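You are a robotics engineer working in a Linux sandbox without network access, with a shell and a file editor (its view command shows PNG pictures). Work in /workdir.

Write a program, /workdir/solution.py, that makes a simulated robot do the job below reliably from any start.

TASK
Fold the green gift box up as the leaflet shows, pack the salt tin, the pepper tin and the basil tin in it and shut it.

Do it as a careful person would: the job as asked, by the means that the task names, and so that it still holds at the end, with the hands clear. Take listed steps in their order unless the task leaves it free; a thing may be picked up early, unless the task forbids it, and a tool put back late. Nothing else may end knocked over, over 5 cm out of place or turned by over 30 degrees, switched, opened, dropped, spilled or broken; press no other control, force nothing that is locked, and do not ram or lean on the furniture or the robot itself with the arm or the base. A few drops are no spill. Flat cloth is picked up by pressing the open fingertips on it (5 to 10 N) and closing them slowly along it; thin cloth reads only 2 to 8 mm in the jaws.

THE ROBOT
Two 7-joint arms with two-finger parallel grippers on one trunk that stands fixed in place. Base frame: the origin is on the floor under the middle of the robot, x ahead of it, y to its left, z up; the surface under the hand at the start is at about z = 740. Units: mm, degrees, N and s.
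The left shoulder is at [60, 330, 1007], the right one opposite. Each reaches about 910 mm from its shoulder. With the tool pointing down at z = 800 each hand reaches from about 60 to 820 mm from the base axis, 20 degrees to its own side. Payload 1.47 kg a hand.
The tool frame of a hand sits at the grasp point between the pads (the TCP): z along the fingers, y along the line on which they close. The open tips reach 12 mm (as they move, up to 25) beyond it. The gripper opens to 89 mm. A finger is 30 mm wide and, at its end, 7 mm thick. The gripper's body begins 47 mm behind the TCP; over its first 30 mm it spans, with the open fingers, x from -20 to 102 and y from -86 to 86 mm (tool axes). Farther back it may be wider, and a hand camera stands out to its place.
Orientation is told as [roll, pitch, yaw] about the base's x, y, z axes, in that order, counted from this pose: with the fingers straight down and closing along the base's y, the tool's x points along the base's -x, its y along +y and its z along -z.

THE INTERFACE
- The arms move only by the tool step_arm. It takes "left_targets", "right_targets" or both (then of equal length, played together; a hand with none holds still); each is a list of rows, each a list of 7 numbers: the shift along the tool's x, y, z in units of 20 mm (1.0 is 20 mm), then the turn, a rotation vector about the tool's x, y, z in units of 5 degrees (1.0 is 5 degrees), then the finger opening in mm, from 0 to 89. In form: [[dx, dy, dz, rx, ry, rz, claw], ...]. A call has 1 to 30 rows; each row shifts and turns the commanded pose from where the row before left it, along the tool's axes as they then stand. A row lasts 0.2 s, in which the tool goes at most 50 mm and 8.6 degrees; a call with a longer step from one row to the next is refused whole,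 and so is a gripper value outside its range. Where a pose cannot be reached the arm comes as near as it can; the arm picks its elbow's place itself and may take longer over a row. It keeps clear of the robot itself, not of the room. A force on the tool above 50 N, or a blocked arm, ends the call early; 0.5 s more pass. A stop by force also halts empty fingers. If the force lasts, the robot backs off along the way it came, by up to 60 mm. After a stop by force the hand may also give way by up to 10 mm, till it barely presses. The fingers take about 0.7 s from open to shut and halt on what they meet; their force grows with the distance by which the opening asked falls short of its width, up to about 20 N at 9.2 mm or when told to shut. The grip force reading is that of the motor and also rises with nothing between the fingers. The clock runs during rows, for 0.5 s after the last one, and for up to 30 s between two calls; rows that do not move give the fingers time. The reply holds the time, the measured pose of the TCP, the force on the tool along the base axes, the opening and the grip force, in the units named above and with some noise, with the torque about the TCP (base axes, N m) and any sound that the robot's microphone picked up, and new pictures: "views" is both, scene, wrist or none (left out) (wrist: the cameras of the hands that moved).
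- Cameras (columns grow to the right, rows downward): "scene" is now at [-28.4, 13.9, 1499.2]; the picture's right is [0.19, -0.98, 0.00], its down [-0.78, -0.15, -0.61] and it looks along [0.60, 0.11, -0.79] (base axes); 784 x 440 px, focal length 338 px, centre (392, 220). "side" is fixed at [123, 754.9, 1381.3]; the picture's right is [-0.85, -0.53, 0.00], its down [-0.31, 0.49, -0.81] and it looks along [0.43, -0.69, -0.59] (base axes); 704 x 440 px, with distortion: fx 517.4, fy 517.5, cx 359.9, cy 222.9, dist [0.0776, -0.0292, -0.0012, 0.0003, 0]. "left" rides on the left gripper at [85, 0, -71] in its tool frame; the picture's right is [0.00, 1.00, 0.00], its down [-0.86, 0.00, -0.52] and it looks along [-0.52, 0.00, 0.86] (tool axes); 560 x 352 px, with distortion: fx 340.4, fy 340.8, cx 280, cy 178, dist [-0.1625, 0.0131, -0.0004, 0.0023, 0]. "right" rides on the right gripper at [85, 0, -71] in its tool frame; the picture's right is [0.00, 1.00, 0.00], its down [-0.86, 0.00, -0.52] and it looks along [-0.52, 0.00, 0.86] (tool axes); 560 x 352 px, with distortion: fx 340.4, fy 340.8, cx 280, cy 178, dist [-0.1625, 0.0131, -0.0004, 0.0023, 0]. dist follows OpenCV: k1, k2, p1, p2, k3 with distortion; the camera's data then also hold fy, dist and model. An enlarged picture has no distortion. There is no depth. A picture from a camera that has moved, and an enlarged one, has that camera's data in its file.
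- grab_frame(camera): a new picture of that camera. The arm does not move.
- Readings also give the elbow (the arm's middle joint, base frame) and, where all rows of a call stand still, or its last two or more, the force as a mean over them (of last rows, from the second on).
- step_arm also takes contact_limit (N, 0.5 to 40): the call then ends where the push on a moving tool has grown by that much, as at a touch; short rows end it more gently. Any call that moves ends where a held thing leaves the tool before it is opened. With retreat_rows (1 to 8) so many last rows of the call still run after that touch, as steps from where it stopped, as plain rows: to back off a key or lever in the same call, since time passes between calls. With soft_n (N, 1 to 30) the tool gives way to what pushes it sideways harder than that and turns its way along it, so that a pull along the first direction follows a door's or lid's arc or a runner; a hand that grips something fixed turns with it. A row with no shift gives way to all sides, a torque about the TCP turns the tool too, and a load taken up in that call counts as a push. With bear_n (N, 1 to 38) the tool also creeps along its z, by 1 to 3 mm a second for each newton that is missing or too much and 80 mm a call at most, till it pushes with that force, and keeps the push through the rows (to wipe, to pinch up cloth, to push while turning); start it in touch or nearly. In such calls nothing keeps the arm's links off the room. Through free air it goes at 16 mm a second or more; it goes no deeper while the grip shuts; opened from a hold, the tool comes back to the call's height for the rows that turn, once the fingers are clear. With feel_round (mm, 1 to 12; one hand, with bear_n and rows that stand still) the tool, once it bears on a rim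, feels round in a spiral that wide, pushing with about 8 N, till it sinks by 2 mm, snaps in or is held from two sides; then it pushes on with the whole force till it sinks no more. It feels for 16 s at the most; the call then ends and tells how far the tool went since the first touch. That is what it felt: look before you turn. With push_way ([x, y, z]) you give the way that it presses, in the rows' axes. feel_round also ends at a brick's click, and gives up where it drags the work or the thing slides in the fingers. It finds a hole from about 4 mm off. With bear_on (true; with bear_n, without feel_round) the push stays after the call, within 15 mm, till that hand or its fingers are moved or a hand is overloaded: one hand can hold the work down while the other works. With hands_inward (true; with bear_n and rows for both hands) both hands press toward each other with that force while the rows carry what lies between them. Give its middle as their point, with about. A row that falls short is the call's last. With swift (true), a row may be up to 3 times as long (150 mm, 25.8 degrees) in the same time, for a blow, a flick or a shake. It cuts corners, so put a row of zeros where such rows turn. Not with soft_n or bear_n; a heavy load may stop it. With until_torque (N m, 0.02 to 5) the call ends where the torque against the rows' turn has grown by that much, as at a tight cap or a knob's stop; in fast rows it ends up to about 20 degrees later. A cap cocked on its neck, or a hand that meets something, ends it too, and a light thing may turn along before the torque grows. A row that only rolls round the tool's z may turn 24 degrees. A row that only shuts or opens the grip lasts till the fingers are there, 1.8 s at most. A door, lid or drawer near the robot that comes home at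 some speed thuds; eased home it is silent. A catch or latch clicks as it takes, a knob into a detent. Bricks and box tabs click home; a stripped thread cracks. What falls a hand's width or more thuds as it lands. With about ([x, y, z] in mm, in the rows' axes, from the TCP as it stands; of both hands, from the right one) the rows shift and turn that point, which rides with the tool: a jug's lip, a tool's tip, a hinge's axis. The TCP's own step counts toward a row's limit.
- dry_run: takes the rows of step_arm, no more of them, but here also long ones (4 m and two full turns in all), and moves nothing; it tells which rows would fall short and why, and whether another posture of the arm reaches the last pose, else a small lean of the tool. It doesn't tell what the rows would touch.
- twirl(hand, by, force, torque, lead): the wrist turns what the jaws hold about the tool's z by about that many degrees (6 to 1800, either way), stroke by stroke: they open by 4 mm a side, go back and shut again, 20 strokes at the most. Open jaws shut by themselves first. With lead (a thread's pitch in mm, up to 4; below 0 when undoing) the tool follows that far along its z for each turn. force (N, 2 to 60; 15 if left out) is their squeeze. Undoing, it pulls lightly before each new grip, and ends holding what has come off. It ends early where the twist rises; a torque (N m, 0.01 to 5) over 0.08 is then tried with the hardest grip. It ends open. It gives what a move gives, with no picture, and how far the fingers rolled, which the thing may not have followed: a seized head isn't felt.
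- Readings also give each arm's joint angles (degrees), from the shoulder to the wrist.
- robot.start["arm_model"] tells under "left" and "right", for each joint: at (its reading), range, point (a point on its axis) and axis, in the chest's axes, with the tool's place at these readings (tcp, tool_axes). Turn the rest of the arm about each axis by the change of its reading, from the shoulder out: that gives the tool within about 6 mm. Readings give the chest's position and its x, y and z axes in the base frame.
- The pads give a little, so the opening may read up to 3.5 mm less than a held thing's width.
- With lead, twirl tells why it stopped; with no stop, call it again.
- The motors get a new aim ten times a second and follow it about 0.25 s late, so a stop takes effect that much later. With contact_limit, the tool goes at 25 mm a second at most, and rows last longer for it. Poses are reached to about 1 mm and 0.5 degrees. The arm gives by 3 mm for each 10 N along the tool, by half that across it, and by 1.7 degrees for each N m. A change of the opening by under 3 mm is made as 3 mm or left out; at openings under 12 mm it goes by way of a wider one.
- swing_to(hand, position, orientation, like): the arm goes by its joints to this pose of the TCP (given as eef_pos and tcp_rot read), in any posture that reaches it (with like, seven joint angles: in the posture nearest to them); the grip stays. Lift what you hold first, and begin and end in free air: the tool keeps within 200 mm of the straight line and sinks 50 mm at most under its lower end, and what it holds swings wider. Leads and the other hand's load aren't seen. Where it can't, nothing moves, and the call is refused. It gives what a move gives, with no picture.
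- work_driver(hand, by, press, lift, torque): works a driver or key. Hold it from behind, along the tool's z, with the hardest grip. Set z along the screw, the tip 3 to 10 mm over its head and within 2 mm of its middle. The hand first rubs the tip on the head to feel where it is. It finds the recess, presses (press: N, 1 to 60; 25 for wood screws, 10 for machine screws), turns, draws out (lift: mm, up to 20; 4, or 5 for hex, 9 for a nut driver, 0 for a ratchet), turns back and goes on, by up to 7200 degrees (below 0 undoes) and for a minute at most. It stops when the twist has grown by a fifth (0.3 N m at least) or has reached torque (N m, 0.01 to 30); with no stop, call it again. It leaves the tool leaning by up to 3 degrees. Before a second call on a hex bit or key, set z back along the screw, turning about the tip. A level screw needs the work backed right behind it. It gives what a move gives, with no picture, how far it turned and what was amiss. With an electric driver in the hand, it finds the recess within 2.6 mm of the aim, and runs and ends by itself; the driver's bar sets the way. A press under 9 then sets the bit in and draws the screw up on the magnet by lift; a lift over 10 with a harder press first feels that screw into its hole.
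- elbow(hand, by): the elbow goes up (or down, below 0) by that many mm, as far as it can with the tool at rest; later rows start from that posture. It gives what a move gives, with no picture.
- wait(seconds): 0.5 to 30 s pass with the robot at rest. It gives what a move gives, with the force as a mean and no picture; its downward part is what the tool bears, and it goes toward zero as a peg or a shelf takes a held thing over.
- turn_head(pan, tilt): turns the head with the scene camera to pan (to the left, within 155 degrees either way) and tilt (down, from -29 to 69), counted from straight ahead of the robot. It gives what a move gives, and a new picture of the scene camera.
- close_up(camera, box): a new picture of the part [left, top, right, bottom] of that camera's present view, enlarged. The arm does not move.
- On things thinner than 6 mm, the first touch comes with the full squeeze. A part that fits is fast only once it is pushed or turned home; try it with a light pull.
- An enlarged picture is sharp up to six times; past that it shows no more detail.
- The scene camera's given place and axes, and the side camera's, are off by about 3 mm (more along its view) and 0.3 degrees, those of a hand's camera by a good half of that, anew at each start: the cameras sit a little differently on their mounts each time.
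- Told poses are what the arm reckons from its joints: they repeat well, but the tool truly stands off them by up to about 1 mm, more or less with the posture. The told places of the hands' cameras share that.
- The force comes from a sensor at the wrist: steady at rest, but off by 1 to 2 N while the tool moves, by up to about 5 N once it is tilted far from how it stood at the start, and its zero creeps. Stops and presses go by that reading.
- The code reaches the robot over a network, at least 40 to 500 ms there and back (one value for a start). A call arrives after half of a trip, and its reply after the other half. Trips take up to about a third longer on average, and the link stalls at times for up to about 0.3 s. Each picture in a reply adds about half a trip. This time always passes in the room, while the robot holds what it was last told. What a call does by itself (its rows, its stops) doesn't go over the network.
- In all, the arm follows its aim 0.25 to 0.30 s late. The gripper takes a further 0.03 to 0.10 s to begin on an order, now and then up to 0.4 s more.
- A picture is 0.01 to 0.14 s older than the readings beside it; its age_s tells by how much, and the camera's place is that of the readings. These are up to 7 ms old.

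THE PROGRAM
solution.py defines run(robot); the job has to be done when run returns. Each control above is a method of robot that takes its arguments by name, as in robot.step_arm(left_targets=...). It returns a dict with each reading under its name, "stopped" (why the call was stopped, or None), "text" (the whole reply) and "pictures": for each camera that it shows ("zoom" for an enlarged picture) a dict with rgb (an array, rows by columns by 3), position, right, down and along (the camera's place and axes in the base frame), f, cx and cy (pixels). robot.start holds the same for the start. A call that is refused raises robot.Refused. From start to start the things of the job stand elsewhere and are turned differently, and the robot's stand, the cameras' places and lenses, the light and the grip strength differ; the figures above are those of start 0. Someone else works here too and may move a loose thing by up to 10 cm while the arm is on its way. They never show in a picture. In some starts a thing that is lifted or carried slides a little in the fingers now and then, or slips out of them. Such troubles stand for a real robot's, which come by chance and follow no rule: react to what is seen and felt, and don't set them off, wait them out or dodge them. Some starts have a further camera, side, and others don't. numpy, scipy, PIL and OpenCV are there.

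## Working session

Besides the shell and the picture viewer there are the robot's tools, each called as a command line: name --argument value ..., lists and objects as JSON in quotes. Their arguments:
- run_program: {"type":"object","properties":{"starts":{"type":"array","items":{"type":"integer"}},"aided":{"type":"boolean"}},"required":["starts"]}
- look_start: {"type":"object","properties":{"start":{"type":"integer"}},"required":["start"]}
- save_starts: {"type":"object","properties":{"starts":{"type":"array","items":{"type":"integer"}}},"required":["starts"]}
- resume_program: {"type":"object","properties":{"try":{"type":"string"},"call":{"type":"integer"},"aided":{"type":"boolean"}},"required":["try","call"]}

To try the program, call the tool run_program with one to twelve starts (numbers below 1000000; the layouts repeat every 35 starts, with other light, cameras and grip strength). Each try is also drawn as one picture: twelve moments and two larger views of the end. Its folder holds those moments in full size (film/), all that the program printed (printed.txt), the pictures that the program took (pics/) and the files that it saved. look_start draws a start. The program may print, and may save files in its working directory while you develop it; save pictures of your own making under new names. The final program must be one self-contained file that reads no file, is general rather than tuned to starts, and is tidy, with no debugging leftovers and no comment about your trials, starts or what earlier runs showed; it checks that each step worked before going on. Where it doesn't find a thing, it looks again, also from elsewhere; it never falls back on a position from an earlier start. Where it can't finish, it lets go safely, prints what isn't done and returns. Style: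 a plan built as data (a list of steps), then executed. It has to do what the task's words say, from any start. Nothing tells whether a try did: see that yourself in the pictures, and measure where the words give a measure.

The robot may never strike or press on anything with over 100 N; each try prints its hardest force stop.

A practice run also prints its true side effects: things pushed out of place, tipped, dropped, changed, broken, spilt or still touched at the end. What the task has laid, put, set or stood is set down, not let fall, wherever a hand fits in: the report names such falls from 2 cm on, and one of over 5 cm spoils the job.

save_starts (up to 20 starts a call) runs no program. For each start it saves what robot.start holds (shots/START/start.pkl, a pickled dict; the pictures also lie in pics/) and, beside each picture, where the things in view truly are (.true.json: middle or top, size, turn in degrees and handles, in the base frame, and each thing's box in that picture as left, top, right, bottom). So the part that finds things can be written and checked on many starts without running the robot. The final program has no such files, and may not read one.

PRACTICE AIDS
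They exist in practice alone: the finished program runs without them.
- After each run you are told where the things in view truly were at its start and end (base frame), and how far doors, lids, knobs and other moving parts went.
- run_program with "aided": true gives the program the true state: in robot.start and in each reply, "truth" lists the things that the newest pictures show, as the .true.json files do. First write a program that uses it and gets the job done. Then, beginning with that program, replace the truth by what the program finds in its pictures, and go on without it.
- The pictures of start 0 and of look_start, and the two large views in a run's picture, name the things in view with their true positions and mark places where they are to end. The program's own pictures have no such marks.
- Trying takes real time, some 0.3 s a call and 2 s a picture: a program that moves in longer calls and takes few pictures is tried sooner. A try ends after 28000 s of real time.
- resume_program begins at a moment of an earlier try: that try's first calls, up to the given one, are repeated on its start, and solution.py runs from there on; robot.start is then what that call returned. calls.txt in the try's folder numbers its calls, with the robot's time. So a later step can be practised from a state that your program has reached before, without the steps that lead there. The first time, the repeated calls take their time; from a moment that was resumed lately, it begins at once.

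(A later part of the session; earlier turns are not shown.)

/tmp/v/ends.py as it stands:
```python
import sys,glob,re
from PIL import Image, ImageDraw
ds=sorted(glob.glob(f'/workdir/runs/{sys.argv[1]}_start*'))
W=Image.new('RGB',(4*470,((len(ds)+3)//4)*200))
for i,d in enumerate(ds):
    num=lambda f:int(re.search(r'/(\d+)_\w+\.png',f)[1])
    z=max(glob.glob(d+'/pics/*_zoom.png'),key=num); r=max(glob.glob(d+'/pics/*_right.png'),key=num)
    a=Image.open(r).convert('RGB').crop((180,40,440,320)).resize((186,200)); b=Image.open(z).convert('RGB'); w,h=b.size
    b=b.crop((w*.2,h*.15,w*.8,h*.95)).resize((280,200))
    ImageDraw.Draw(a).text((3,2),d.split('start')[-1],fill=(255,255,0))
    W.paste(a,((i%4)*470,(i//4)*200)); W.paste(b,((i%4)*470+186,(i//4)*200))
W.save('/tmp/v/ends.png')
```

```bash
cd /workdir && python3 /tmp/v/ends.py 108; cmp solution.py runs/108_start230/solution.py && echo same; ls runs/108_start230/pics/*_zoom.png | sort -V | xargs -n1 basename | tail -24 | tr '\n' ' '
```

```text
same
400_zoom.png 401_zoom.png 417_zoom.png 424_zoom.png 425_zoom.png 426_zoom.png 427_zoom.png 451_zoom.png 471_zoom.png 478_zoom.png 479_zoom.png 480_zoom.png 504_zoom.png 523_zoom.png 531_zoom.png 532_zoom.png 562_zoom.png 569_zoom.png 570_zoom.png 604_zoom.png 611_zoom.png 631_zoom.png 650_zoom.png 680_zoom.png 
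```

View /tmp/v/ends.png

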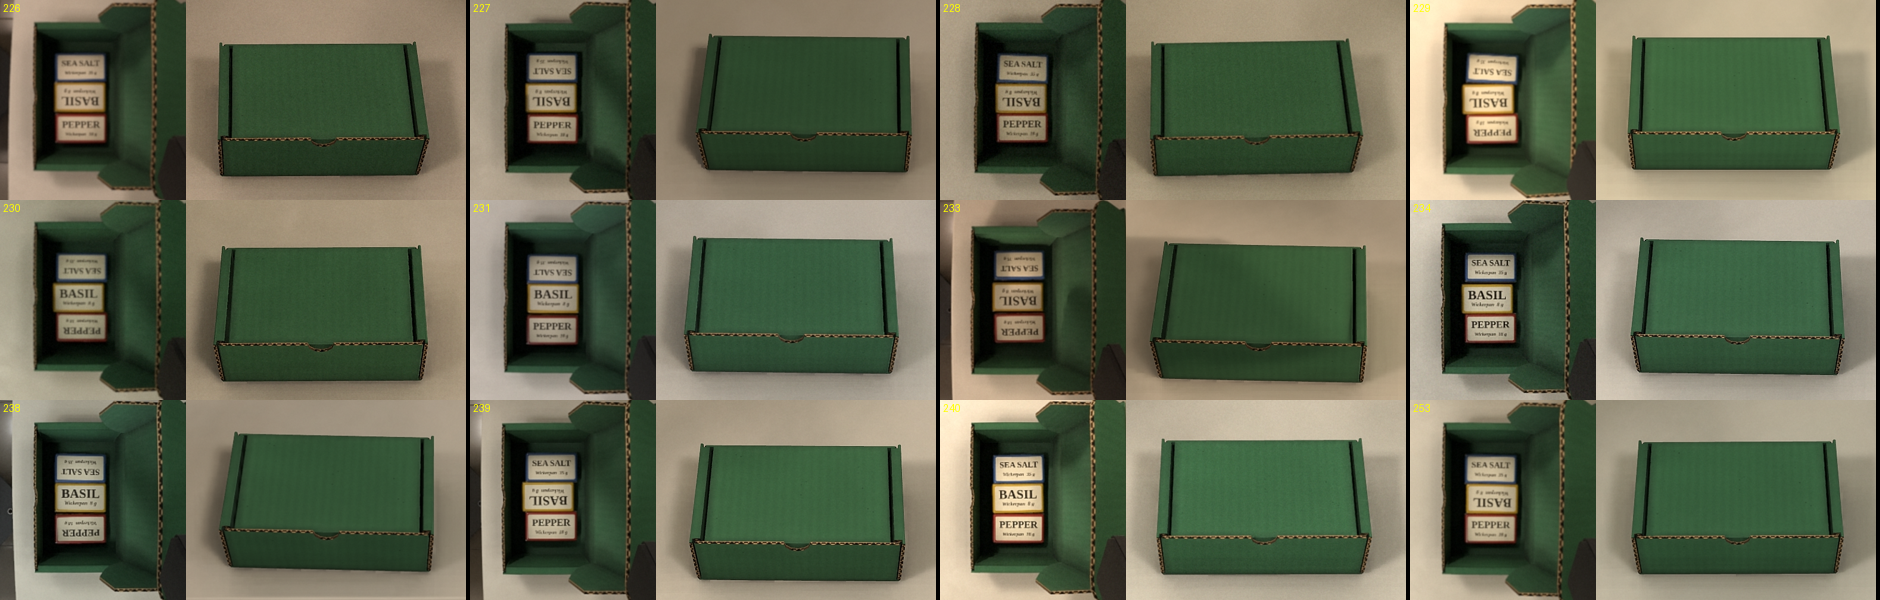

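```bash
cd /workdir && ls -la solution.py && python3 -m py_compile solution.py && echo compiled && wc -l solution.py && grep -nE "open\(|pickle|np\.load|imread|truth|imwrite|np\.save" solution.py | head; ls -dt /workdir/*/ | head -20; find /workdir -maxdepth 3 -name 'printed.txt' -newer solution.py | sort | head -20
```

```text
-rw-r--r-- 1 agent agent 75637 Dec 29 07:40 solution.py
compiled
1753 solution.py
/workdir/__pycache__/
/workdir/runs/
/workdir/dev/
/workdir/src/
/workdir/pics/
/workdir/shots/
/workdir/start0/
/workdir/runs/108_start226/printed.txt
/workdir/runs/108_start227/printed.txt
/workdir/runs/108_start228/printed.txt
/workdir/runs/108_start229/printed.txt
/workdir/runs/108_start230/printed.txt
/workdir/runs/108_start231/printed.txt
/workdir/runs/108_start233/printed.txt
/workdir/runs/108_start234/printed.txt
/workdir/runs/108_start238/printed.txt
/workdir/runs/108_start239/printed.txt
/workdir/runs/108_start240/printed.txt
/workdir/runs/108_start253/printed.txt
```

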